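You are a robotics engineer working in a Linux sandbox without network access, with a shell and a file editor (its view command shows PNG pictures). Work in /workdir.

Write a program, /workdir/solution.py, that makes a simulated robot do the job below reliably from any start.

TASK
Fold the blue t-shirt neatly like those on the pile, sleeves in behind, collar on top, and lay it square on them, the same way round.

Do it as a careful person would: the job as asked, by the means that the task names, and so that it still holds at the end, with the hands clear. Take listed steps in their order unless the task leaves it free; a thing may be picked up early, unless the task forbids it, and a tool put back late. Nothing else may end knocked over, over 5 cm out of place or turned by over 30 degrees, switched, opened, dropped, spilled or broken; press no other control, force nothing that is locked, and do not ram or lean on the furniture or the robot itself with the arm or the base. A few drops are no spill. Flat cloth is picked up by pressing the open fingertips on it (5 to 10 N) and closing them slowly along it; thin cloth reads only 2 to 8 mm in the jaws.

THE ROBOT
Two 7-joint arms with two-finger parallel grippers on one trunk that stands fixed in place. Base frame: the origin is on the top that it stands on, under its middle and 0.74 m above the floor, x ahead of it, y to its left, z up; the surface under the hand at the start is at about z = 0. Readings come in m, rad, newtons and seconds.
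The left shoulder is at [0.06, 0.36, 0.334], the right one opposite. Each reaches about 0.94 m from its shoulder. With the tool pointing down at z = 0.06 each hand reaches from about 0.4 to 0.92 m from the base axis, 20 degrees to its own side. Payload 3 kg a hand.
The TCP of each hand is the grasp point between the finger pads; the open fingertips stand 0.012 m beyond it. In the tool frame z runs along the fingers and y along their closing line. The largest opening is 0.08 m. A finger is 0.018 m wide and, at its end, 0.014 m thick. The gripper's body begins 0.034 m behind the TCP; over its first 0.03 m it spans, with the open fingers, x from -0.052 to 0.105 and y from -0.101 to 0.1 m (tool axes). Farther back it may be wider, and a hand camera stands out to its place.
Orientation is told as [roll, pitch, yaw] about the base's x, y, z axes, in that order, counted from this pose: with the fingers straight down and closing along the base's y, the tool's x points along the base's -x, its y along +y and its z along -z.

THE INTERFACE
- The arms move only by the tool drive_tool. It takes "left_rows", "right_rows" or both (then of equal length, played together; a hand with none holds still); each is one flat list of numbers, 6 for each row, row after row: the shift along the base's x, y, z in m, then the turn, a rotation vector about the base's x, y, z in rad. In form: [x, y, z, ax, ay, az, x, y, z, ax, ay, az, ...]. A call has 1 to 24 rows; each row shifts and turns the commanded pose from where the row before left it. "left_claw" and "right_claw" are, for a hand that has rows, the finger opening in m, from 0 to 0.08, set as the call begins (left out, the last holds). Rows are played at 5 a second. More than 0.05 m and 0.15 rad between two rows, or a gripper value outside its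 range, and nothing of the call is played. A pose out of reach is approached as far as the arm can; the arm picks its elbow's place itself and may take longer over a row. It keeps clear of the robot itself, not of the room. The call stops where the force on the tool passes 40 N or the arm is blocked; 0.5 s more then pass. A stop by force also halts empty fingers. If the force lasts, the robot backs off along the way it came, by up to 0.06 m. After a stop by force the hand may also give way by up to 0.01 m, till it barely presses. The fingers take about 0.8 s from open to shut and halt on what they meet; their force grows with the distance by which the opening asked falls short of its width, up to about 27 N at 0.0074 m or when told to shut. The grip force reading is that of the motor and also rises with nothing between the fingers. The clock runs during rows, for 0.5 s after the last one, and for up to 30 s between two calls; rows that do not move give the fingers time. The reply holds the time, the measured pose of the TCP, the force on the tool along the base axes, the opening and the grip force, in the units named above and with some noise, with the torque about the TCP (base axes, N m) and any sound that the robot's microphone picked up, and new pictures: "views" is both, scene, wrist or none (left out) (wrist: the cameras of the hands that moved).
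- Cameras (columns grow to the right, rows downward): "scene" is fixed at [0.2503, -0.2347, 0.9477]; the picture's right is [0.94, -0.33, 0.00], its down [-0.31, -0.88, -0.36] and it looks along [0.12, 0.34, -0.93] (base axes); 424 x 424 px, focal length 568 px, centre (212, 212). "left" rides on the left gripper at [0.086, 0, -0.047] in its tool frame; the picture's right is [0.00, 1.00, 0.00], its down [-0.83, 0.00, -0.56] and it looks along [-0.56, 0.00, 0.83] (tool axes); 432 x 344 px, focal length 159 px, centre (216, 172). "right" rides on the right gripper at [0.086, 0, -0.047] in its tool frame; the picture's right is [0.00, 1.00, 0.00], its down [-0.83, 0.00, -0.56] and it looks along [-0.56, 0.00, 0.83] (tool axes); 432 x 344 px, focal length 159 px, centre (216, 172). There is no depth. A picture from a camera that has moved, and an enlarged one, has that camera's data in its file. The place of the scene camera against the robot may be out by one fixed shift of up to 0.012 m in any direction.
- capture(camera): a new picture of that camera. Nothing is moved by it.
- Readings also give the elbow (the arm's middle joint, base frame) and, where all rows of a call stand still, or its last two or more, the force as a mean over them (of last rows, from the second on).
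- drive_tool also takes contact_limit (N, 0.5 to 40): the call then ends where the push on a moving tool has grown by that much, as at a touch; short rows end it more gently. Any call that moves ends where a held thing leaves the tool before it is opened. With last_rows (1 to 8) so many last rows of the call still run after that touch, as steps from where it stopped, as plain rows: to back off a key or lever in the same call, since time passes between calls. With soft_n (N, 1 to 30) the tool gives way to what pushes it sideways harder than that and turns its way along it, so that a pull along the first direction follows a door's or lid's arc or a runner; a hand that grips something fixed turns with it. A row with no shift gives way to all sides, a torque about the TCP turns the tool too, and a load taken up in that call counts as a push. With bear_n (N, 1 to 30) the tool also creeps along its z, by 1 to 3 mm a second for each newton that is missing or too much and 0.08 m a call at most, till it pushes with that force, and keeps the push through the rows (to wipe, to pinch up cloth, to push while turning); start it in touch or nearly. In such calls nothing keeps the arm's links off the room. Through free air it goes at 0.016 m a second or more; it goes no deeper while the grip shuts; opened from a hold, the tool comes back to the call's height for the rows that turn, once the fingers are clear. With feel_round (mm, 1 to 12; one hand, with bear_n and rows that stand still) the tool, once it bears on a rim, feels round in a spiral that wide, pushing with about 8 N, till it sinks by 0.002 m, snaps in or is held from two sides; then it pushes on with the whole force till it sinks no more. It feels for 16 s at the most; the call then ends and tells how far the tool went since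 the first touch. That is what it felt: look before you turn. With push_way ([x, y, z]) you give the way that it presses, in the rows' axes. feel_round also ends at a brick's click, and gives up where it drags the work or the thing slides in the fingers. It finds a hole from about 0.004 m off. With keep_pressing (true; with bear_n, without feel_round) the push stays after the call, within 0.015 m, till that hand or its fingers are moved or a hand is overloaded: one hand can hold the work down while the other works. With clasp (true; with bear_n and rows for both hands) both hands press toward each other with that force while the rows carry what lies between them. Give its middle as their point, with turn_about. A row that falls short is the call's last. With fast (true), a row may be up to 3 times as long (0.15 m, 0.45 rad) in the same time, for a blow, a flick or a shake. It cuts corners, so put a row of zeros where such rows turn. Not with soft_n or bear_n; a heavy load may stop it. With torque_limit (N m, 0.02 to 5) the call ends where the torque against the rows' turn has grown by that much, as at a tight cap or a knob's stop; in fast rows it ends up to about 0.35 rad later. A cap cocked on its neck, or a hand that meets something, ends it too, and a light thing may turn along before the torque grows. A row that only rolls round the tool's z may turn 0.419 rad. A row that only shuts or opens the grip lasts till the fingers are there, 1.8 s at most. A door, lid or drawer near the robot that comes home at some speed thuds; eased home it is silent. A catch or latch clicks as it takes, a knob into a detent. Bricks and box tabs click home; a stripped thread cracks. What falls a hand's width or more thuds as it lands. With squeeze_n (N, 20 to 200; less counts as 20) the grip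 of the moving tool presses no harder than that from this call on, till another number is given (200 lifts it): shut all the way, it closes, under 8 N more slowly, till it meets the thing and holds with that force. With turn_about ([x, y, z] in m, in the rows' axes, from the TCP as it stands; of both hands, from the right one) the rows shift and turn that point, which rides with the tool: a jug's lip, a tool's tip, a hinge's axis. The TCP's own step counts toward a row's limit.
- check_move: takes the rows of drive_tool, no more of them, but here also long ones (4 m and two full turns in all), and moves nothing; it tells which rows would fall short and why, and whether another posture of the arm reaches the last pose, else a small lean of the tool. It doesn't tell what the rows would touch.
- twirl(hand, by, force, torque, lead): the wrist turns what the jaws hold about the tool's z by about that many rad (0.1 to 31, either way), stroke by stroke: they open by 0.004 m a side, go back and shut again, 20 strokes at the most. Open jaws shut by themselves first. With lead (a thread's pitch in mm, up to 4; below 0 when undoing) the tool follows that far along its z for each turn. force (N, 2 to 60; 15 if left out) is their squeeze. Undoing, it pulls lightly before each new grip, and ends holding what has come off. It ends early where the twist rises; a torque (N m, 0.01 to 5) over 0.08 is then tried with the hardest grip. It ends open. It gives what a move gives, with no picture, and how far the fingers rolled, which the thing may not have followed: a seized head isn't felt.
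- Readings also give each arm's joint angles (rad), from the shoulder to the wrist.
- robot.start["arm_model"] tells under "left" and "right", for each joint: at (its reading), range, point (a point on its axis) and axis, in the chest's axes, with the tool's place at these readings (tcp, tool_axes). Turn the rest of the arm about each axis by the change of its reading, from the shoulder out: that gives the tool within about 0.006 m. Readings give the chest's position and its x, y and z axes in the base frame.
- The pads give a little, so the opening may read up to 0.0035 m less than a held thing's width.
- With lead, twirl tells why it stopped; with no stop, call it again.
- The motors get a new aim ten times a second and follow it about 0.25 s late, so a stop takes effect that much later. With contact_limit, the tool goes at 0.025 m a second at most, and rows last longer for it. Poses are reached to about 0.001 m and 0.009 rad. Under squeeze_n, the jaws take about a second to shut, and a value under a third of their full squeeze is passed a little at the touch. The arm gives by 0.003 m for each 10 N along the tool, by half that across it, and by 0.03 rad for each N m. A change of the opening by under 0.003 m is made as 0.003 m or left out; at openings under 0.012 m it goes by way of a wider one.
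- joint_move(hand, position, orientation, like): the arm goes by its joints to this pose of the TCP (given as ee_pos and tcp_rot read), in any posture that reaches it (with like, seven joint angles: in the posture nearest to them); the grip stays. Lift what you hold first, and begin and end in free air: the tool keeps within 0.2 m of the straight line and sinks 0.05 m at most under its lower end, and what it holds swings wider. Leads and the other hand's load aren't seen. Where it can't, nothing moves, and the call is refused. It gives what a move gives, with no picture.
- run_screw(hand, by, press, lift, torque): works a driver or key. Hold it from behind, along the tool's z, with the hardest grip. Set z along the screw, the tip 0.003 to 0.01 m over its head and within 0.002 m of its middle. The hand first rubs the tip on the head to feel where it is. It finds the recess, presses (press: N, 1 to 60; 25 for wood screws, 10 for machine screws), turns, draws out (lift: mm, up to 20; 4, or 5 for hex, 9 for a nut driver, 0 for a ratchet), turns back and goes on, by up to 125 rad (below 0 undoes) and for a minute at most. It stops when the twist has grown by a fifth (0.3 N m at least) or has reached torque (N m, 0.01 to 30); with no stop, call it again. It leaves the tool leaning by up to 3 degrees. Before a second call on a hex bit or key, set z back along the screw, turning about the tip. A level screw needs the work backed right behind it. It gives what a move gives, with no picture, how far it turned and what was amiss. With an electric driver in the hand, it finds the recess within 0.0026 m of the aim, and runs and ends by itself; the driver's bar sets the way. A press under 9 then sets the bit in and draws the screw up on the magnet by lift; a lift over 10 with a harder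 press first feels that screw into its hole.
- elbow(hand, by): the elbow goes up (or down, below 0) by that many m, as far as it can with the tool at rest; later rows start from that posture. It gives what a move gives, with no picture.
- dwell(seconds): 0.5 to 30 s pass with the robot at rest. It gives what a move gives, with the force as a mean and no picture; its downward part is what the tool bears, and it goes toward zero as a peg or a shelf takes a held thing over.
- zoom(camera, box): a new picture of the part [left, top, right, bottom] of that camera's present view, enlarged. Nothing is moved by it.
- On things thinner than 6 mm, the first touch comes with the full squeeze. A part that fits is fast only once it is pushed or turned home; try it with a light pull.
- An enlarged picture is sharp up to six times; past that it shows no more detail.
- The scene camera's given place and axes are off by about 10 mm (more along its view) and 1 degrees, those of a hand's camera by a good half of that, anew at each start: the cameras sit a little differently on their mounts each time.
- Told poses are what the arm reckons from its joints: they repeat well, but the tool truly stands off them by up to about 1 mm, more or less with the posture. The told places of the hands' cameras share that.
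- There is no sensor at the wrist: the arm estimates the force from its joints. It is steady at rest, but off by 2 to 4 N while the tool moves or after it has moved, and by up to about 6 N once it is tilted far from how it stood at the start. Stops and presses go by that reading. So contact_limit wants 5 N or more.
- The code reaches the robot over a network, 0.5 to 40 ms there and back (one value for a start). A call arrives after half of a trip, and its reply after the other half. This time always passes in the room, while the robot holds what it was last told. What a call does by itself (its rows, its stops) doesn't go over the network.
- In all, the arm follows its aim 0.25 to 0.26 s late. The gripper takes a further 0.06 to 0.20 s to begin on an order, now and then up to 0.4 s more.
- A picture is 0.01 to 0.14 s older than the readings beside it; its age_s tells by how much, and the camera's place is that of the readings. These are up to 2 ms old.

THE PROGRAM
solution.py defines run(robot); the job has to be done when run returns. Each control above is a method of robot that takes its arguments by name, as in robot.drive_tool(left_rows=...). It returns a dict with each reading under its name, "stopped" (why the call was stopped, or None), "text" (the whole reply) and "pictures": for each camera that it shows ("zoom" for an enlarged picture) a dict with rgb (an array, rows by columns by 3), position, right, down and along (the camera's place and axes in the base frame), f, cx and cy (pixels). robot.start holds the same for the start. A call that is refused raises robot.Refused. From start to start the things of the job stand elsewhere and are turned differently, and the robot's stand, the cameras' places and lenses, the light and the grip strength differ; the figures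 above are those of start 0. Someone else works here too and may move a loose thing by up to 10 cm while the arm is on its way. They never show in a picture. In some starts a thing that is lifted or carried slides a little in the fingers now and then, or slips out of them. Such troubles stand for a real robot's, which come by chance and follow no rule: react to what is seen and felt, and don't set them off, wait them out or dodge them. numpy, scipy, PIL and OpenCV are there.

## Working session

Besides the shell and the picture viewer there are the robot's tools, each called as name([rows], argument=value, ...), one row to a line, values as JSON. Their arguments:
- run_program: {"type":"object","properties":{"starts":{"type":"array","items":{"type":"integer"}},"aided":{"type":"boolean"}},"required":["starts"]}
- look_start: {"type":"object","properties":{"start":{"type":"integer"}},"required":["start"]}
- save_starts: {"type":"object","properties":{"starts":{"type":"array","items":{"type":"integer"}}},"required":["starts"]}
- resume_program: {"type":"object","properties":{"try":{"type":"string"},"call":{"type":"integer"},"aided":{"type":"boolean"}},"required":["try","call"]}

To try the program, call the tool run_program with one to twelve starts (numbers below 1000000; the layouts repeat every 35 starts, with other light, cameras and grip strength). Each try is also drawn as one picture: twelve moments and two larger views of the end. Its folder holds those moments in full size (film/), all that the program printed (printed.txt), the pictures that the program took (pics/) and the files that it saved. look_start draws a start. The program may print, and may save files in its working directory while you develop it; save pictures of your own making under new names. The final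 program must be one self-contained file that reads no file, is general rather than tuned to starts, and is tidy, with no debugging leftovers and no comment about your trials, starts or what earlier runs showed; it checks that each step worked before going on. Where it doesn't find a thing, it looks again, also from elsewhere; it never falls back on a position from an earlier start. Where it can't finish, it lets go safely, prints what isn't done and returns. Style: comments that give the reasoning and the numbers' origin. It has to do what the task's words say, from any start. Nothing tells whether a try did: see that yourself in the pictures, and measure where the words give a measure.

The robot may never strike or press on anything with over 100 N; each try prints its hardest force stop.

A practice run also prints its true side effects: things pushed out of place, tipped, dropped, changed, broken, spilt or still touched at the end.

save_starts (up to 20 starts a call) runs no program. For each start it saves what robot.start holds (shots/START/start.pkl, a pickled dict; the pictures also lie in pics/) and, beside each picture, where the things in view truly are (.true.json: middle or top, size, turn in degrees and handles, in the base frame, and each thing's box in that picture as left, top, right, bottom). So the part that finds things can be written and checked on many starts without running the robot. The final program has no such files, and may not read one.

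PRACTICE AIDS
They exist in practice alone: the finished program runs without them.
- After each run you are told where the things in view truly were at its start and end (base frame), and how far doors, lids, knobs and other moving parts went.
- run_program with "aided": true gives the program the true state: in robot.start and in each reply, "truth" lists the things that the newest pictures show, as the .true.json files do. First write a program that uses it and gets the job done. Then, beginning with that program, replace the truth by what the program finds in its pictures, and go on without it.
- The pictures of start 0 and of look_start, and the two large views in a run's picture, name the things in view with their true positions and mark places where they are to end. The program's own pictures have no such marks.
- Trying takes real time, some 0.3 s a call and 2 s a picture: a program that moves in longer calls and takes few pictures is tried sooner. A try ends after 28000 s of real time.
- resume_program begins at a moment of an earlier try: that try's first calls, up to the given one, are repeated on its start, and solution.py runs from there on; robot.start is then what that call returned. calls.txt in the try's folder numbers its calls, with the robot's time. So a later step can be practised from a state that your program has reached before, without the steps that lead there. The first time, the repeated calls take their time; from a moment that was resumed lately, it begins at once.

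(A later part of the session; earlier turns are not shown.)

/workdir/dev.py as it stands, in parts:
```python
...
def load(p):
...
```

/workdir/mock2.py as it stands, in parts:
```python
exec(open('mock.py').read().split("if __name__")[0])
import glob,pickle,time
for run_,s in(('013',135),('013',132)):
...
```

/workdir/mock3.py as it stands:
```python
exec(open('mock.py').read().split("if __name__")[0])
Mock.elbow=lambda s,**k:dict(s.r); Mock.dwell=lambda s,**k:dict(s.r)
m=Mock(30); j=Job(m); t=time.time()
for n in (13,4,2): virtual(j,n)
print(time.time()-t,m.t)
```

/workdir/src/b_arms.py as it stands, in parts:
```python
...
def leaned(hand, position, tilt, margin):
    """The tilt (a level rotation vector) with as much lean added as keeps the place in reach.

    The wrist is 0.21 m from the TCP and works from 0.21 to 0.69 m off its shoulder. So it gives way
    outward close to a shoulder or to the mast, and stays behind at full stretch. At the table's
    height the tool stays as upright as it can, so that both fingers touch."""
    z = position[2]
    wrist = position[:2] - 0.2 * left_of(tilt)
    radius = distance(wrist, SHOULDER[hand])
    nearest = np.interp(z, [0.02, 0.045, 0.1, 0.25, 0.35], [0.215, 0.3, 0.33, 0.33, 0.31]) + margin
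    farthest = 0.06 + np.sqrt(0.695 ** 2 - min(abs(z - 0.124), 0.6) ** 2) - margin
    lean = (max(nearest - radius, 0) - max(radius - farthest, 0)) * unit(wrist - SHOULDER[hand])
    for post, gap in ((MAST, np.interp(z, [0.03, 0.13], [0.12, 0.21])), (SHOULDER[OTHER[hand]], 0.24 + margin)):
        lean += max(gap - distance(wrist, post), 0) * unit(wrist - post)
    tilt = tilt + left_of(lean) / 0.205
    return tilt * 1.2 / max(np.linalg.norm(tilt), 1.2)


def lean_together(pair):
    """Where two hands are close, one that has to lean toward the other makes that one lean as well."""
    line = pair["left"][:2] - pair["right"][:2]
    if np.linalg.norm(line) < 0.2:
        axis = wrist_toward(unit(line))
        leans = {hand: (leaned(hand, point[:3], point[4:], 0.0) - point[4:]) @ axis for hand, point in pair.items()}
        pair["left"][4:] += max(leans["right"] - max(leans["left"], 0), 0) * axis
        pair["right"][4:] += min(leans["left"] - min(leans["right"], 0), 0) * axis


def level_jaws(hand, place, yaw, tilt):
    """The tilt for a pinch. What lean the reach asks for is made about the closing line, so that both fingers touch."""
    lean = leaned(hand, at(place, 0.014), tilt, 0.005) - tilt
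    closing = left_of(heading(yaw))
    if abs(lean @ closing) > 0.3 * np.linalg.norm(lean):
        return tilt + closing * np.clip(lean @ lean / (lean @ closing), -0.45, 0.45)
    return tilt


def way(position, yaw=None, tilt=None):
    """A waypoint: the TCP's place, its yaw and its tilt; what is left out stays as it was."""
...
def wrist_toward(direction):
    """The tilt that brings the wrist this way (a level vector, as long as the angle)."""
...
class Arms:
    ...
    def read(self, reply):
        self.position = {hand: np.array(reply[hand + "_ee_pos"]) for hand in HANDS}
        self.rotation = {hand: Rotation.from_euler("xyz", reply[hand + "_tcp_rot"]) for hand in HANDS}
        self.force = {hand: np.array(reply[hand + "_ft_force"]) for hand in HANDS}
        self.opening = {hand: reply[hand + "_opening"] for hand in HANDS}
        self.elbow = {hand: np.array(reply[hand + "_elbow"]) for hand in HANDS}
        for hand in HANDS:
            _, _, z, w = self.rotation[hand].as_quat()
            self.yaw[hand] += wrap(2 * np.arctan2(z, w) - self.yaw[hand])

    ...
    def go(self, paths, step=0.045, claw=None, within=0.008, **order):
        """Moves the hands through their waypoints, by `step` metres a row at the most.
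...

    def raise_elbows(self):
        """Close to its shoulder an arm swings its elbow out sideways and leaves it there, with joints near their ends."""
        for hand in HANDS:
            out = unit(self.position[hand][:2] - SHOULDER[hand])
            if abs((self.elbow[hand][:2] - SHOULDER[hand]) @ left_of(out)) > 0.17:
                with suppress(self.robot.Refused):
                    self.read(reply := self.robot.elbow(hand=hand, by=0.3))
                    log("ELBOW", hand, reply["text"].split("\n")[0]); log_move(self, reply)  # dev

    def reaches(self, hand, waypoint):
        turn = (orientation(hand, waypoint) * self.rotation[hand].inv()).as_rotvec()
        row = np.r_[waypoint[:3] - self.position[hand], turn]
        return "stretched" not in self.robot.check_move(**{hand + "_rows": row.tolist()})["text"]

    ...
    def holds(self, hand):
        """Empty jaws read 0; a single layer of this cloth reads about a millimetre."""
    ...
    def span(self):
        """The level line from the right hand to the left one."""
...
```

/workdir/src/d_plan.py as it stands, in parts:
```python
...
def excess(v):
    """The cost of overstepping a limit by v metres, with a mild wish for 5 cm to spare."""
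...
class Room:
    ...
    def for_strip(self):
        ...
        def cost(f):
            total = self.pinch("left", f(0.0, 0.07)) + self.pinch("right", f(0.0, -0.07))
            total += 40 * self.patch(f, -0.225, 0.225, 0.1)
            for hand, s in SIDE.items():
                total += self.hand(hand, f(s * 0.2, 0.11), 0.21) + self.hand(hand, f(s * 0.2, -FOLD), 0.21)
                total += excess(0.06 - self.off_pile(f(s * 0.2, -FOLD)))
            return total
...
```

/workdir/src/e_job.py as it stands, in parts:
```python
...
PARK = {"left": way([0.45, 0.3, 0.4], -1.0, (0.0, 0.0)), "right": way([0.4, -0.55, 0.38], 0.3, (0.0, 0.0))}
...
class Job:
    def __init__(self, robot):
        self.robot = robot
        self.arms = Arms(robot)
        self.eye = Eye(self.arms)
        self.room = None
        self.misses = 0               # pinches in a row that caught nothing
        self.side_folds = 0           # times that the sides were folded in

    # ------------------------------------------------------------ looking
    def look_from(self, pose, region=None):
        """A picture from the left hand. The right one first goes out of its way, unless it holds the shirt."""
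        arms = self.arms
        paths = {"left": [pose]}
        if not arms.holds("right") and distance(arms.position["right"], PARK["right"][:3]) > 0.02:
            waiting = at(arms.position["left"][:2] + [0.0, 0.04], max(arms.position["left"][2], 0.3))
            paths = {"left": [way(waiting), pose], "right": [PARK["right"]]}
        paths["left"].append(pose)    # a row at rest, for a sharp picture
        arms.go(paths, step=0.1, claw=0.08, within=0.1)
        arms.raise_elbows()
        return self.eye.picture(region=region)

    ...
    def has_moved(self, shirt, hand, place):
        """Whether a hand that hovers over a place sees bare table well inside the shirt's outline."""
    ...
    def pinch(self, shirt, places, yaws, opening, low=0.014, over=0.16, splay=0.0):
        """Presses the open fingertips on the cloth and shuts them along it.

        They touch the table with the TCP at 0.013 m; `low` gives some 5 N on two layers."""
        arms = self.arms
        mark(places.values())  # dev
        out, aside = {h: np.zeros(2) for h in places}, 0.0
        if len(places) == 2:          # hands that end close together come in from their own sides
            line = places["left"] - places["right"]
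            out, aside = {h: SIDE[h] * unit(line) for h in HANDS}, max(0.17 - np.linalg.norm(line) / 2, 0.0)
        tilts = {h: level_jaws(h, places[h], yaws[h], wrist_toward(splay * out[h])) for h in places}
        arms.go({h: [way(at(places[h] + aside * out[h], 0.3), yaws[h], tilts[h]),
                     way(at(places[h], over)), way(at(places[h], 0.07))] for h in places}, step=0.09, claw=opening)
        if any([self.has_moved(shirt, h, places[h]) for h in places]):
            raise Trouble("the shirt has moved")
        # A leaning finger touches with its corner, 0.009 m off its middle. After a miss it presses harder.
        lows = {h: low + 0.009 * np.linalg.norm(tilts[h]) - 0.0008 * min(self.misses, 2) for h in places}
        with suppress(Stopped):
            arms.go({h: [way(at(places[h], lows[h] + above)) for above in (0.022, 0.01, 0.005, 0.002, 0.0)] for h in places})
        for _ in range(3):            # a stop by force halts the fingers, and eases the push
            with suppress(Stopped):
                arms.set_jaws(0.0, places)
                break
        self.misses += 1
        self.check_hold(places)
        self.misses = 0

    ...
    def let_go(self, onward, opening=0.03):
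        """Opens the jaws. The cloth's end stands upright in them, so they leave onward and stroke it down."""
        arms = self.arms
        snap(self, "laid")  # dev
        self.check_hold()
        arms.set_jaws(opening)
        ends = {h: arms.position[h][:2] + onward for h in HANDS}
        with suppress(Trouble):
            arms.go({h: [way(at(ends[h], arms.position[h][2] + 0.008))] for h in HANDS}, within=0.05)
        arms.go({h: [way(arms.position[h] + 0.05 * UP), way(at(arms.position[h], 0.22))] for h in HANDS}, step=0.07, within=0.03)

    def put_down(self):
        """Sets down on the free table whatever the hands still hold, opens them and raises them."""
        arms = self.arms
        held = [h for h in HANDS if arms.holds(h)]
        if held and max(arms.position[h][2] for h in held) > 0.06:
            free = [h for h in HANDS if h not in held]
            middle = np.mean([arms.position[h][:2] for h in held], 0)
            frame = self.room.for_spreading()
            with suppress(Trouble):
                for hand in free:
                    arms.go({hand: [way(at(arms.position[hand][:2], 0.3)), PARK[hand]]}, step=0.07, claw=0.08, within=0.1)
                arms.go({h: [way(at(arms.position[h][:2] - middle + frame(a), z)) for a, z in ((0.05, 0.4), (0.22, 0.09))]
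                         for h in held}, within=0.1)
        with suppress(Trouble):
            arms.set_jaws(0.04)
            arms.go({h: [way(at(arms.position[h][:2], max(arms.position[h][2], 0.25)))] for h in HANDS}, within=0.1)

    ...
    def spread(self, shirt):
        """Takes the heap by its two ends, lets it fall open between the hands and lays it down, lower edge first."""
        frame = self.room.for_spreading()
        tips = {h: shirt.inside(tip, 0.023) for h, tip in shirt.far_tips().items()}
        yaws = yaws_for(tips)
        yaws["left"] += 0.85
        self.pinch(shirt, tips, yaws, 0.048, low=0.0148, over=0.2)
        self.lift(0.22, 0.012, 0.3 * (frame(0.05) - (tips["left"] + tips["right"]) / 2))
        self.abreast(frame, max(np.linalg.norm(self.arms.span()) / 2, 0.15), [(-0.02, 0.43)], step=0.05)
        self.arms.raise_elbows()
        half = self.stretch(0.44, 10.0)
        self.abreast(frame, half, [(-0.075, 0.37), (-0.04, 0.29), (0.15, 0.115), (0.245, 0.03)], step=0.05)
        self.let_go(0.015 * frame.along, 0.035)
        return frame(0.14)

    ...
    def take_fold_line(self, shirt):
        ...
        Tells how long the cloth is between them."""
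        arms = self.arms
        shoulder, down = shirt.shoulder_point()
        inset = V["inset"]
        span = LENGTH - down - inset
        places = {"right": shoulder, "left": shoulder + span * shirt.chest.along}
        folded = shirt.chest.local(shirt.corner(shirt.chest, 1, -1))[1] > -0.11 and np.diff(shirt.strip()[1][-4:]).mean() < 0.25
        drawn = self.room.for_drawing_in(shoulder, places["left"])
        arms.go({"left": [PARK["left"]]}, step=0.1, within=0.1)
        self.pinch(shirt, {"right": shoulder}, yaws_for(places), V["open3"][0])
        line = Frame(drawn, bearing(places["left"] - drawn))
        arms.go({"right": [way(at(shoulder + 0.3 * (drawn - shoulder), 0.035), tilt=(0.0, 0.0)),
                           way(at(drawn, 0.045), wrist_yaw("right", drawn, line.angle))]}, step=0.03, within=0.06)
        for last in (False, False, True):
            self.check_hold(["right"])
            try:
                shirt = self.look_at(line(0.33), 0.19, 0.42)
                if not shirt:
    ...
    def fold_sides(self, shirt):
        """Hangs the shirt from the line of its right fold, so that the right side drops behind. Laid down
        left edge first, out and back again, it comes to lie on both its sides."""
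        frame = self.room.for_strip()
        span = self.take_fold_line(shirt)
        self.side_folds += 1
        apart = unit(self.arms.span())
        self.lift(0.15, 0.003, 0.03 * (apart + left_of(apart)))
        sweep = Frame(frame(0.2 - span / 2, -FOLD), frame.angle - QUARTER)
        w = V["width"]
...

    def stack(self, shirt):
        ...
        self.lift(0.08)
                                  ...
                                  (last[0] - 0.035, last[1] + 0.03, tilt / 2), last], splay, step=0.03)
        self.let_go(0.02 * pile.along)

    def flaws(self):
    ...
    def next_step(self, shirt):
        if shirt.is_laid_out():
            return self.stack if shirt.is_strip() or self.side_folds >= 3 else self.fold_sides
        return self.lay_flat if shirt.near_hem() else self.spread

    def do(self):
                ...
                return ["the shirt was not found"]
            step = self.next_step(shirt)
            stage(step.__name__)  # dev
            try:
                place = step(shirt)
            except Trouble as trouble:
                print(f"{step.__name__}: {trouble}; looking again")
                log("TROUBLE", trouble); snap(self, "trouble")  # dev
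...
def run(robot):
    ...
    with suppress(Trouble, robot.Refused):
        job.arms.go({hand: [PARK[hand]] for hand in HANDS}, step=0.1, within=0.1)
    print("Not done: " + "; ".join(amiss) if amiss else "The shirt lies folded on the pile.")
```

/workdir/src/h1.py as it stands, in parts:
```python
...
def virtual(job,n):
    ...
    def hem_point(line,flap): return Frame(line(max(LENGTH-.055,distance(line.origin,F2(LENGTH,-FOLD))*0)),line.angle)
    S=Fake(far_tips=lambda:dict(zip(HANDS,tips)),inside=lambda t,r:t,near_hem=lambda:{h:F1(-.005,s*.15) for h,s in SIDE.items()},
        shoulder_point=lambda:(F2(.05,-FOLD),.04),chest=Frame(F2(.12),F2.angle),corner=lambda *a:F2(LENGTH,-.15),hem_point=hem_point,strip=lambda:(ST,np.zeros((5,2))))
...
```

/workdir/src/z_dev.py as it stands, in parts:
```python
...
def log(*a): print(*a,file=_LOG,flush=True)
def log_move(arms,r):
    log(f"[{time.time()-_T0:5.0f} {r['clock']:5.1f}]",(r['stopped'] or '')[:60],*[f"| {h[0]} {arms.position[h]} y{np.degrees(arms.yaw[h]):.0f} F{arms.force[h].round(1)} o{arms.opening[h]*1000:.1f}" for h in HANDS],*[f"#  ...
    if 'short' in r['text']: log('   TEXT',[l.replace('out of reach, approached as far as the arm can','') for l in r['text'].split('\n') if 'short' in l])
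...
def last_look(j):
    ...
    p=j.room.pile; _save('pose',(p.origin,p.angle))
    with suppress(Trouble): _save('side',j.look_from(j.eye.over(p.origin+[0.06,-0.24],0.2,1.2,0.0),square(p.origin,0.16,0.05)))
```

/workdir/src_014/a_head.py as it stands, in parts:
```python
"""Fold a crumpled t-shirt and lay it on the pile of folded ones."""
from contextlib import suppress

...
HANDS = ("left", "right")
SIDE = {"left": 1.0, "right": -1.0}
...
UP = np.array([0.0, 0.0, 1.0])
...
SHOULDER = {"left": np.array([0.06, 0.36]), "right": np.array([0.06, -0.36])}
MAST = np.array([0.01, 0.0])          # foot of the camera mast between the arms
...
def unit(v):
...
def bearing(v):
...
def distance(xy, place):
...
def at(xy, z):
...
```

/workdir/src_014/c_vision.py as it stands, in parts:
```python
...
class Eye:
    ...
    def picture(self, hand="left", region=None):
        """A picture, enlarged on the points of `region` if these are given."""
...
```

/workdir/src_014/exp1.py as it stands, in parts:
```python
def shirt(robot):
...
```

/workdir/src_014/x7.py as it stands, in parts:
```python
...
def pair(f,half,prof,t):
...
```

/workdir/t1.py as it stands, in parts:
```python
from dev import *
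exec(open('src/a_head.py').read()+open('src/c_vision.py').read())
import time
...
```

```bash
cd /workdir && python3 hl.py 015 28 spread | head -9; python3 hl.py 015 31 spread | head -8;  python3 hl.py 015 27 spread | head -12; python3 hl.py 015 30 fold | head -9; python3 hl.py 015 21 "" l | cut -c1-90 | sed -n 22,45p; python3 - <<'EOF'
import json,numpy as np
L=json.load(open('/workdir/layouts.json'))
for n in range(35):
    l=L[str(n)]; c=np.array(l['heap']); u=np.subtract(l['neck'],c); u/=np.linalg.norm(u); v=np.array([-u[1],u[0]])
    t=np.array([c+.076*u-.077*v,c-.095*u+.06*v]); t=t[np.argsort(-t[:,1])]; d=t[0]-t[1]
    print(n,t.round(2).tolist(),round(np.degrees(np.arctan2(d[1],d[0]))),end=' | ')
EOF
```

```text
STAGE 28 spread
 l [0.395 0.078 0.448] y-40  [ 2.5 0.5 -2. 1.9 0.3 1.8 -0.4] s-0.13  |  r [ 0.399 -0.55 0.381] y17  [-0.1 -0.6 -0.4 2.5 -0.2 1.2 -0.6] s-0.07
 l [0.264 0.228 0.241] y1  [ 2.7 1. -2.1 2.8 0.6 1.6 -0.1] s-0.25  |  r [0.428 0.047 0.2 ] y132  [-0.1 0.3 0.9 2.2 -0.3 0.8 -1.2] s-0.07
   TEXT ['left hand : row 9 (row 9: the arm would meet the other arm; short by 0.048 m and 0.122 rad)']
 l [0.277 0.213 0.21 ] y1  [ 2.8 0.7 -2.1 2.8 0.5 1.3 0.1] s-0.19  |  r [0.429 0.047 0.2 ] y133  [-0.1 0.3 0.9 2.2 -0.4 0.8 -1.2] s-0.07
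   TEXT ['left hand : row 1 (row 1: the arm would meet the other arm; short by 0.012 m and 0.0 rad)']
 l [0.276 0.213 0.21 ] y1  [ 2.8 0.7 -2.1 2.8 0.5 1.3 0.1] s-0.19  |  r [0.429 0.047 0.2 ] y133  [-0.1 0.3 1. 2.2 -0.4 0.8 -1.2] s-0.08
   TEXT ['left hand : row 1 (row 1: the arm would meet the other arm; short by 0.012 m and 0.122 rad)']
TROUBLE 28 spread a hand fell short by 0.140 m
STAGE 31 spread
 l [0.313 0.047 0.448] y-51  [ 1.9 -0.5 -0.8 2. -0.2 1.8 0.3] s0.11  |  r [ 0.4 -0.55 0.38] y17  [-0.3 -0.5 -0.2 2.5 -0.1 1.2 -0.7] s-0.03
 l [0.162 0.209 0.281] y8  [ 1.5 -0.7 -0.5 2.8 -0.2 1.7 1.4] s0.10  |  r [0.387 0.013 0.249] y139  [ 2.5 -1. -1.4 2.3 -1. 1.3 -0.9] s-0.25
   TEXT ['left hand : row 8 (row 8: the arm would meet the other arm; short by 0.037 m and 0.07 rad)']
 l [0.2 0.177 0.2 ] y7  [ 1.5 -0.4 -0.6 2.8 -0.2 1.3 1.2] s0.08  |  r [0.368 0.03 0.209] y139  [ 2.6 -1. -1.5 2.3 -1.1 1.2 -0.8] s-0.26
   TEXT ['right hand : row 2 (row 2: the arm would meet the other arm; short by 0.01 m and 0.0 rad)']
 l [0.199 0.177 0.201] y7  [ 1.5 -0.4 -0.6 2.8 -0.2 1.3 1.2] s0.08  |  r [0.369 0.03 0.209] y139  [ 2.5 -1. -1.5 2.3 -1.1 1.2 -0.8] s-0.26
   TEXT ['left hand : row 1 (row 1: the arm would meet the other arm; short by 0.001 m and 0.105 rad)', 'right hand : row 1 (row 1
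STAGE 27 spread
 l [ 0.294 -0.001 0.448] y-57  [-1.3 0.3 2.4 1.9 -0.1 1.7 0.2] s0.06  |  r [ 0.399 -0.55 0.381] y17  [-0. -0.6 -0.4 2.5 -0.2 1.2 -0.6] s-0.08
 l [0.32 0.143 0.07 ] y-69  [-0.7 0.3 1.1 2.8 -1. 0.3 0.2] s0.11  |  r [ 0.218 -0.05 0.07 ] y62  [ 0.4 0.1 0.6 2.9 -0.4 0.2 0.3] s-0.03
 l [0.32 0.142 0.015] y-69  [-0.4 0.5 0.7 2.7 -1.4 0.3 0.5] s0.15  |  r [ 0.217 -0.051 0.015] y62  [ 0.8 0.4 0.1 2.8 -0.8 0. 0.7] s-0.05
 l [0.32 0.142 0.015] y-69  [-0.4 0.5 0.7 2.7 -1.4 0.3 0.5] s0.15  |  r [ 0.217 -0.051 0.015] y62  [ 0.8 0.4 0.1 2.8 -0.8 0. 0.7] s-0.05
 l [0.316 0.145 0.22 ] y-69  [-1.6 0.8 2.2 2.8 -0.8 1. 0.1] s0.19  |  r [ 0.201 -0.07 0.22 ] y62  [ 0.6 -0.6 0.6 2.9 0.4 0.9 -0.3] s0.10
 l [0.121 0.134 0.43 ] y-70  [-1.2 1. 2.7 2.5 -0.2 1.8 0.5] s0.17  |  r [ 0.223 -0.148 0.43 ] y110  [ 0.7 -0.8 0.1 2.5 0.1 1.7 -1.1] s0.05
 l [0.097 0.199 0.43 ] y-70  [-1. 0.9 2.6 2.5 -0.1 2.2 0.7] s0.17  |  r [ 0.246 -0.214 0.43 ] y110  [ 0.7 -0.8 0. 2.5 -0. 1.8 -1.3] s0.00
 l [0.286 0.269 0.087] y-70  [-1.5 0.7 1.6 2.9 -0.9 1. -0.2] s0.21  |  r [ 0.466 -0.133 0.058] y110  [ 0.6 0.3 -0.1 2.5 0. 0.3 -1.4] s0.01
   TEXT ["left hand : row 12 (row 12: the arm would meet the robot's body; short by 0.043 m and 0.192 rad)"]
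 l [0.345 0.289 0.031] y-70  [-0.7 0.3 0.6 2.8 -1.4 0.2 0.1] s0.10  |  r [ 0.496 -0.124 0.03 ] y110  [ 0.5 0.5 -0. 2.4 0.1 0.3 -1.5] s0.01
 l [0.345 0.289 0.031] y-70  [-0.7 0.3 0.6 2.8 -1.4 0.2 0. ] s0.10  |  r [ 0.496 -0.124 0.03 ] y110  [ 0.5 0.5 -0. 2.4 0.1 0.3 -1.5] s0.01
STAGE 30 fold_sides
 l [ 0.426 -0.041 0.436] y-53  [ 2.9 -0.6 -1.6 1.5 -0.5 1.9 0.3] s0.14  |  r [ 0.4 -0.549 0.38 ] y17  [ 0.2 -0.7 -0.6 2.4 -0.4 1.3 -0.5] s-0.13
   TEXT ['left hand : row 9 (row 9: joint 1 at its end (1 is at the shoulder); short by 0.03 m and 0.07 rad)']
 l [0.452 0.299 0.4 ] y-58  [ 1.6 -1.2 -0.9 2.3 -0.9 1.8 -0. ] s0.29  |  r [ 0.401 -0.549 0.38 ] y17  [ 0.2 -0.7 -0.6 2.4 -0.4 1.3 -0.5] s-0.13
 l [0.451 0.299 0.4 ] y-58  [ 1.6 -1.2 -0.9 2.3 -0.9 1.8 -0. ] s0.29  |  r [ 0.228 -0.113 0.07 ] y5  [ 0.4 0. 0.5 3. -0. 0.2 0.9] s-0.00
 l [0.452 0.299 0.4 ] y-58  [ 1.6 -1.2 -0.9 2.3 -0.9 1.8 -0. ] s0.29  |  r [ 0.228 -0.113 0.014] y5  [ 1. 0.3 -0.2 2.9 -0.7 -0.1 1.4] s-0.01
 l [0.452 0.299 0.4 ] y-58  [ 1.6 -1.2 -0.9 2.3 -0.9 1.8 -0. ] s0.29  |  r [ 0.228 -0.113 0.014] y5  [ 1. 0.3 -0.2 2.9 -0.7 -0.1 1.4] s-0.01
 l [0.452 0.299 0.4 ] y-58  [ 1.6 -1.2 -0.9 2.3 -0.9 1.8 -0. ] s0.29  |  r [ 0.197 -0.113 0.045] y5  [ 0.6 0.1 0.3 3. -0.4 0.1 1.3] s-0.03
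 l [ 0.502 -0.063 0.367] y-44  [ 2.8 -0.7 -1.7 1.6 -0.7 1.5 0.5] s0.16  |  r [ 0.197 -0.114 0.045] y5  [ 0.6 0.1 0.3 3. -0.4 0.1 1.3] s-0.03
 l [0.586 0.096 0.035] y-95  [ 2.8 -1.3 -2.1 1.5 -0.8 1.5 -0.8] s0.18 
 l [0.622 0.093 0.044] y-95  [ 2.9 -1.3 -2.1 1.3 -0.8 1.6 -0.9] s0.16 
 l [0.621 0.093 0.22 ] y-95  [ 2.8 -1.1 -1.9 1.3 -0.7 1.8 -0.8] s0.15 
STAGE 21 fold_sides
 l [ 0.485 -0.018 0.4 ] y-65  [ 2.9 -0.8 -1.6 1.4 -0.6 1.9 0.1] s0.16 
   TEXT ['left hand : row 8 (row 8: joint 1 at its end (1 is at the shoulder); short by 0.
 l [ 0.485 -0.018 0.401] y-65  [ 2.9 -0.9 -1.6 1.4 -0.6 1.9 0.1] s0.16 
   TEXT ['left hand : row 1 (row 1: joint 1 at its end (1 is at the shoulder); short by 0.
 l [ 0.484 -0.018 0.401] y-65  [ 2.9 -0.8 -1.6 1.4 -0.6 1.9 0.1] s0.16 
   TEXT ['left hand : row 1 (row 1: joint 1 at its end (1 is at the shoulder); short by 0.
TROUBLE 21 fold_sides a hand fell short by 0.105 m
 l [ 0.484 -0.018 0.401] y-65  [ 2.9 -0.8 -1.6 1.4 -0.6 1.9 0.1] s0.16 
 l [ 0.484 -0.016 0.401] y-65  [ 2.9 -0.9 -1.6 1.5 -0.7 2. 0.1] s0.16 
STAGE 21 stack
 l [ 0.484 -0.016 0.401] y-65  [ 2.9 -0.9 -1.6 1.5 -0.7 1.9 0.1] s0.16 
   TEXT ['left hand : row 1 (row 1: joint 1 at its end (1 is at the shoulder); short by 0.
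 l [ 0.476 -0.02 0.406] y-63  [ 2.9 -0.8 -1.6 1.5 -0.7 1.9 0.1] s0.15 
   TEXT ['left hand : row 1 (row 1: joint 1 at its end (1 is at the shoulder); short by 0.
 l [0.456 0.443 0.448] y12  [ 1.4 -1. -1. 2. -0.6 2. 0.7] s0.24 
ELBOW left clock: 195.1
 l [0.457 0.444 0.447] y12  [ 0.3 -0.3 -0.4 2. -0.1 1.7 0.1] s0.04 
strip (0.260, -0.211) at 60 deg print [0.176 0.056] edges [0. 0.] [0. 0.] pile (0.392, 0.4
 l [0.333 0.009 0.07 ] y-30  [ 0.1 0.4 0.6 2.5 -1.7 0.3 1.8] s0.10 
 l [0.332 0.009 0.017] y-30  [-0.6 1.2 1.2 2.5 -2.1 1. 1.6] s0.30 
0 [[0.25, 0.05], [0.43, -0.08]] 144 | 1 [[0.37, 0.06], [0.46, -0.13]] 116 | 2 [[0.31, 0.15], [0.22, -0.05]] 66 | 3 [[0.21, 0.18], [0.37, 0.03]] 134 | 4 [[0.3, 0.21], [0.48, 0.07]] 141 | 5 [[0.32, 0.16], [0.39, -0.05]] 107 | 6 [[0.29, 0.05], [0.46, -0.09]] 139 | 7 [[0.34, -0.12], [0.47, -0.3]] 128 | 8 [[0.23, 0.2], [0.24, -0.02]] 91 | 9 [[0.32, 0.18], [0.42, -0.02]] 116 | 10 [[0.36, 0.17], [0.47, -0.02]] 121 | 11 [[0.28, 0.18], [0.26, -0.04]] 85 | 12 [[0.27, 0.15], [0.31, -0.06]] 101 | 13 [[0.15, 0.08], [0.31, -0.08]] 134 | 14 [[0.22, 0.06], [0.34, -0.12]] 125 | 15 [[0.39, 0.17], [0.44, -0.04]] 104 | 16 [[0.32, 0.15], [0.37, -0.07]] 103 | 17 [[0.24, 0.19], [0.3, -0.02]] 106 | 18 [[0.27, 0.23], [0.37, 0.03]] 117 | 19 [[0.32, 0.18], [0.37, -0.03]] 104 | 20 [[0.38, 0.16], [0.46, -0.05]] 113 | 21 [[0.32, 0.17], [0.47, 0.01]] 133 | 22 [[0.37, 0.1], [0.47, -0.09]] 119 | 23 [[0.25, 0.26], [0.4, 0.1]] 134 | 24 [[0.25, 0.02], [0.44, -0.09]] 151 | 25 [[0.3, 0.11], [0.4, -0.08]] 120 | 26 [[0.34, 0.1], [0.49, -0.06]] 134 | 27 [[0.32, 0.14], [0.22, -0.05]] 62 | 28 [[0.28, 0.21], [0.43, 0.05]] 133 | 29 [[0.35, 0.13], [0.48, -0.04]] 128 | 30 [[0.35, 0.07], [0.5, -0.09]] 134 | 31 [[0.2, 0.18], [0.36, 0.03]] 139 | 32 [[0.35, 0.14], [0.45, -0.05]] 117 | 33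 [[0.36, 0.14], [0.49, -0.04]] 125 | 34 [[0.37, 0.11], [0.46, -0.09]] 114 | 
```

```bash
cd /workdir
python3 v.py 014 flat 142,148,144,146,152,147,141,154,159,153,143,149 380 4
```

```text
(no output)
```

View /tmp/a.png

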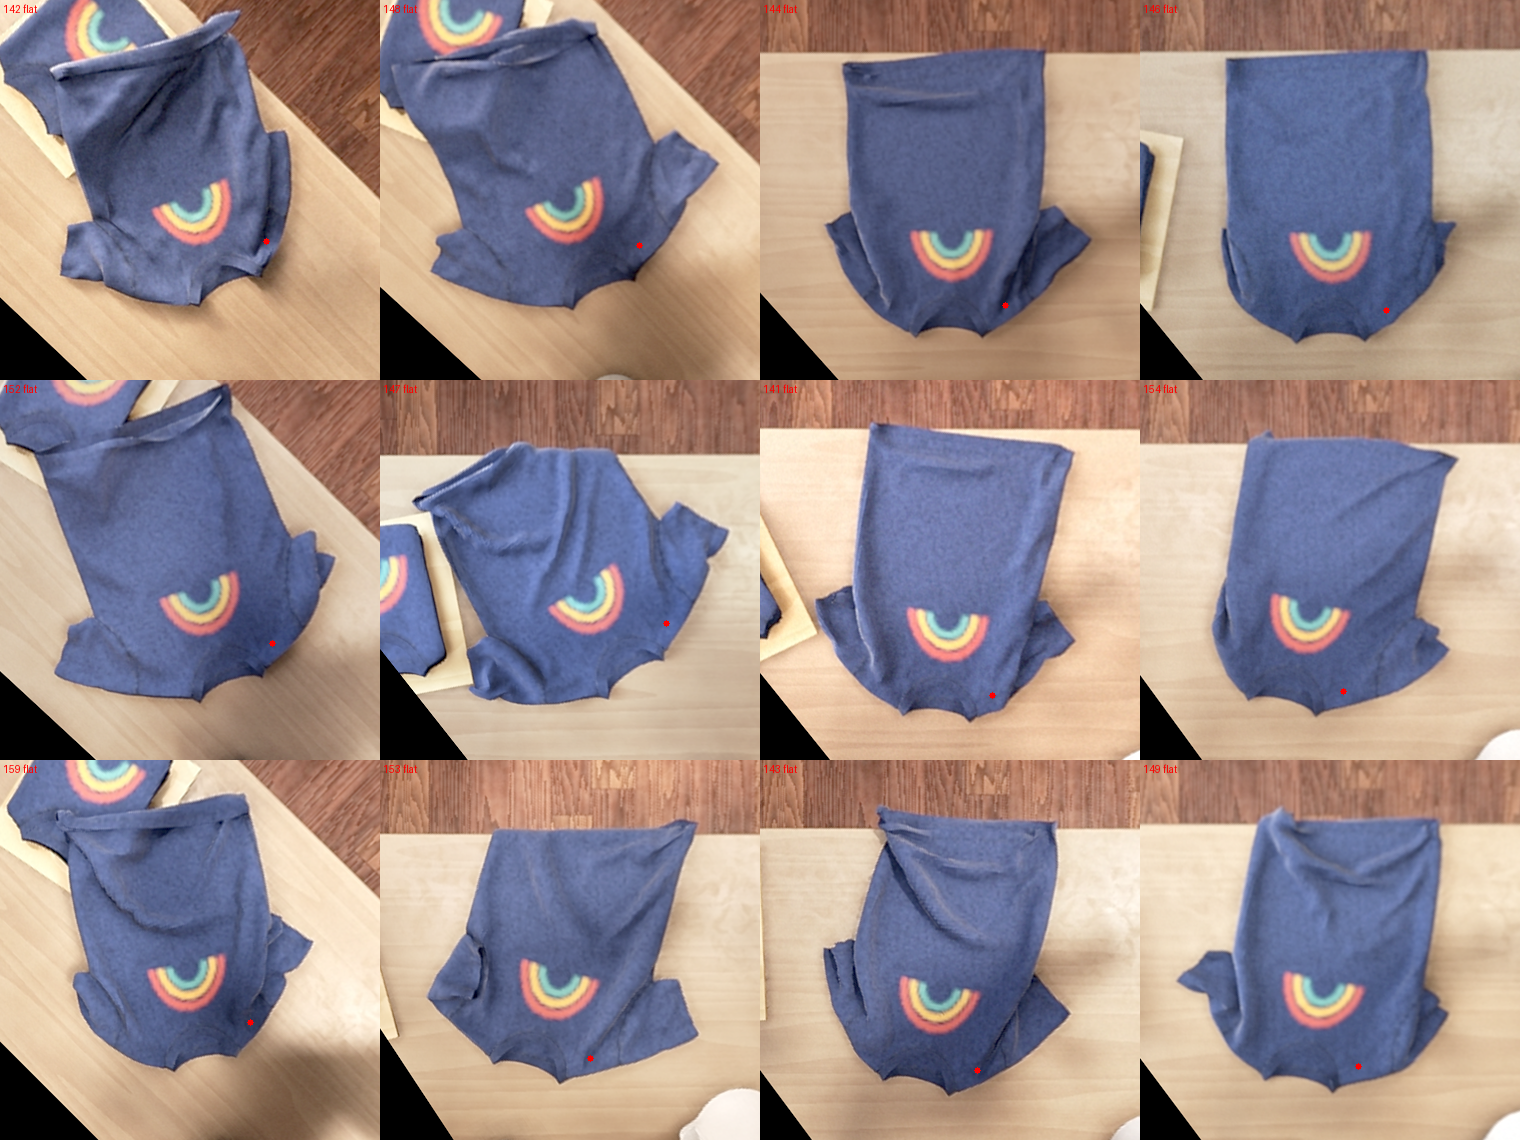

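```bash
cd /workdir && cat > sub.py <<'EOF'
def sub(f,a,b,n=1):
    s=open(f).read(); assert s.count(a)>=1,(f,a); open(f,'w').write(s.replace(a,b) if n==0 else s.replace(a,b,n))
def between(f,a,b,new):
    s=open(f).read(); i=s.index(a); j=s.index(b,i); open(f,'w').write(s[:i]+new+s[j:])
A='src/a_head.py'; B='src/b_arms.py'; C='src/c_vision.py'; D='src/d_plan.py'; E='src/e_job.py'; Z='src/z_dev.py'
EOF
python3 - <<'EOF'
from sub import *
sub(B,"[0.02, 0.045, 0.1, 0.25, 0.35], [0.215, 0.3, 0.33, 0.33, 0.31]","[0.02, 0.045, 0.25, 0.35], [0.215, 0.32, 0.33, 0.31]")
between(B,"    line = pair[\"left\"][:2]","def level_jaws",'''    line = pair["left"][:2] - pair["right"][:2]
    share = np.interp(np.linalg.norm(line), [0.25, 0.29], [1.0, 0.0])
    axis = wrist_toward(unit(line))
    leans = {hand: (leaned(hand, point[:3], point[4:], 0.0) - point[4:]) @ axis for hand, point in pair.items()}
    pair["left"][4:] += share * max(leans["right"] - max(leans["left"], 0), 0) * axis
    pair["right"][4:] += share * min(leans["left"] - min(leans["right"], 0), 0) * axis


''')
between(B,"    def raise_elbows","    def reaches(",'''    def travel(self, hand, waypoint):
        """Takes an empty hand through free air, opens it and leaves the arm in its plain posture, elbow up.

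        Rows alone would let the first and third joints wind up against each other till one is at its end."""
        out = bearing(waypoint[:2] - SHOULDER[hand])
        plain = [-SIDE[hand] * out, -0.2, 0.0, 2.1, 0.0, 1.5, SIDE[hand] * (waypoint[3] - out)]
        with suppress(self.robot.Refused):
            reply = self.robot.joint_move(hand=hand, position=waypoint[:3].tolist(), like=[float(j) for j in plain],
                                          orientation=orientation(hand, waypoint).as_euler("xyz").tolist())
            self.yaw[hand], self.tilt[hand] = waypoint[3], waypoint[4:]
            self.read(reply)
            log("joint_move", hand); log_move(self, reply)  # dev
        self.go({hand: [waypoint]}, step=0.08, claw=0.08, within=0.1)

''')
sub(B,'''        self.elbow = {hand: np.array(reply[hand + "_elbow"]) for hand in HANDS}
''','')
sub(Z,"(arms.elbow[h][:2]-","(np.array(r[h+'_elbow'])[:2]-")
sub(E,"        self.arms.raise_elbows()\n","",0)
between(E,'''        paths = {"left": [pose]}''',"        return self.eye.picture(region",'''        if not arms.holds("right") and distance(arms.position["right"], PARK["right"][:3]) > 0.02:
            arms.travel("right", PARK["right"])
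        arms.travel("left", pose)
''')
sub(E,'''        arms.go({"left": [PARK["left"]]}, step=0.1, within=0.1)
''','''        arms.travel("left", PARK["left"])
''')
sub(E,'''        job.arms.go({hand: [PARK[hand]] for hand in HANDS}, step=0.1, within=0.1)
''','''        for hand in ("right", "left"):
            job.arms.travel(hand, PARK[hand])
''')
sub(E,'''                    arms.go({hand: [way(at(arms.position[hand][:2], 0.3)), PARK[hand]]}, step=0.07, claw=0.08, within=0.1)
''','''                    arms.go({hand: [way(at(arms.position[hand], 0.3))]}, claw=0.08, within=0.1)
                    arms.travel(hand, PARK[hand])
''')
sub(E,'''        arms.go({h: [way(arms.position[h] + 0.05 * UP), way(at(arms.position[h], 0.22))] for h in HANDS}, step=0.07, within=0.03)
''','''        apart = max(0.13 - np.linalg.norm(arms.span()) / 2, 0.0) * unit(arms.span())
        arms.go({h: [way(arms.position[h] + 0.05 * UP), way(at(arms.position[h][:2] + SIDE[h] * apart, 0.25))] for h in HANDS},
                step=0.06, within=0.05)
''')
sub(E,'''        self.let_go(0.02 * pile.along)
''','''        with suppress(Trouble):
            self.let_go(0.02 * pile.along)
''')
sub(E,'''        if any([self.has_moved(shirt, h, places[h]) for h in places]):
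            raise''','''        if distance(shirt.middle, self.doubted) > 0.015 and any([self.has_moved(shirt, h, places[h]) for h in places]):
            self.doubted = shirt.middle
            raise''')
sub(E,'''        self.side_folds = 0           # times that the sides were folded in
''','''        self.doubted = MAST           # where the shirt lay when it last seemed to have moved
        self.done = Counter()         # how often each step was carried through
''')
sub(E,"        self.side_folds += 1\n","")
sub(E,"self.side_folds >= 3","self.done[self.fold_sides] >= 2")
sub(E,'''                place = step(shirt)
''','''                place = step(shirt)
                self.done[step] += 1
''')
sub(E,'''            step = self.next_step(shirt)
''','''            step = self.next_step(shirt)
            if self.done[step] >= V["tries"]:
                break
''')
sub(A,"from contextlib","from collections import Counter\nfrom contextlib")
sub(D,'''            total += 40 * self.patch''','''            # With the hands close, the left wrist must keep from under the right forearm.
            forearm, wrist = (f(0.0, b) - SHOULDER["right"] for b in (-0.115, 0.115))
            total += 3 * excess(0.13 - (forearm[:, 0] * wrist[:, 1] - forearm[:, 1] * wrist[:, 0]) / distance(forearm, 0.0))
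            total += 40 * self.patch''')
EOF
cat > src/x9.py <<'EOF'
LOW=lambda w:[(0.025-w,0.115,0.15),(-0.11,0.065,0.4),(-0.07,0.045,0.4),(0.0,0.033,0.3)]
V=dict(hem=(0.014,0.014,0.04,0.151),hemyaw=0.785,flap=0.076,width=0.169,taut=0.01,clay=LOW,inset=0.032,open3=(0.04,0.045),low3=0.0135,tries=2)
P=dict(inset=0.04,open3=(0.04,0.055),low3=0.014); Q=dict(inset=0.04,open3=(0.03,0.035))
V.update({182:P,188:P,179:P,176:P, 203:Q,181:Q,184:Q,177:Q}.get(START,{}))
EOF
python3 -c "print([(s,s%35) for s in (182,188,179,176,203,181,184,177,206,193,178,194)])"
sed -i 's/^Mock.elbow=.*/def jm(s,hand,position,orientation,like): s.r[hand+"_ee_pos"]=position; s.r[hand+"_tcp_rot"]=orientation; return dict(s.r)\nMock.joint_move=jm; Mock.dwell=lambda s,**k:dict(s.r)/' mock3.py
sed -i 's/^import glob,pickle,time/import glob,pickle,time\ndef jm(s,hand,position,orientation,like): s.r[hand+"_ee_pos"]=position; s.r[hand+"_tcp_rot"]=orientation; return dict(s.r)\nMock.joint_move=jm/' mock2.py
sed -i 's/S=Fake(far_tips/S=Fake(middle=MAST,far_tips/' src/h1.py
./build.sh h1.py; : > /tmp/log.txt; sed -i 's/(13,4,2)/(13,7,28)/' mock3.py; python3 mock3.py;  grep "LAYOUT\|TROUBLE" /tmp/log.txt; ./build.sh x9.py; : > /tmp/log.txt; python3 mock2.py; grep "STAGE\|TROUBLE" /tmp/log.txt
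```

```text
[(182, 7), (188, 13), (179, 4), (176, 1), (203, 28), (181, 6), (184, 9), (177, 2), (206, 31), (193, 18), (178, 3), (194, 19)]
6.783545017242432 232.89999999999972
LAYOUT 13 pile (0.315, 0.309) at 17 deg spread (0.230, -0.040) at 10 deg flat (0.160, -0.060) at -10 deg strip (0.370, -0.070) at 85 deg
LAYOUT 7 pile (0.387, 0.145) at 12 deg spread (0.320, -0.280) at 0 deg flat (0.280, -0.210) at 40 deg strip (0.440, -0.210) at 70 deg
LAYOUT 28 pile (0.376, 0.408) at -25 deg spread (0.280, 0.000) at 0 deg flat (0.170, -0.020) at -10 deg strip (0.350, -0.010) at 65 deg
[241, 66, 367, 181]
[151, 60, 309, 218]
[138, 112, 276, 250]
[98, 4, 296, 202]
[114, 75, 228, 189]
[78, 0, 356, 244]
[105, 0, 355, 206]
[82, 0, 357, 244]
[119, 0, 316, 198]
[86, 0, 359, 239]
[97, 0, 310, 221]
[95, 0, 311, 221]
[160, 55, 432, 285]
The shirt lies folded on the pile.
4.238342523574829 84.40000000000006 0
[216, 101, 330, 206]
[187, 35, 362, 200]
[165, 148, 304, 286]
[46, 59, 245, 257]
[84, 107, 199, 221]
[88, 0, 358, 242]
[80, 0, 356, 244]
[76, 0, 353, 245]
[109, 0, 320, 220]
[89, 0, 358, 241]
[92, 0, 319, 226]
[89, 0, 321, 228]
[160, 55, 432, 285]
Not done: it sticks out over the pile by 0.033 m; it lies off the pile's middle; it lies askew
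3.930307388305664 83.10000000000007 0
STAGE spread
STAGE lay_flat
STAGE fold_sides
STAGE stack
STAGE spread
STAGE lay_flat
STAGE fold_sides
STAGE stack
```

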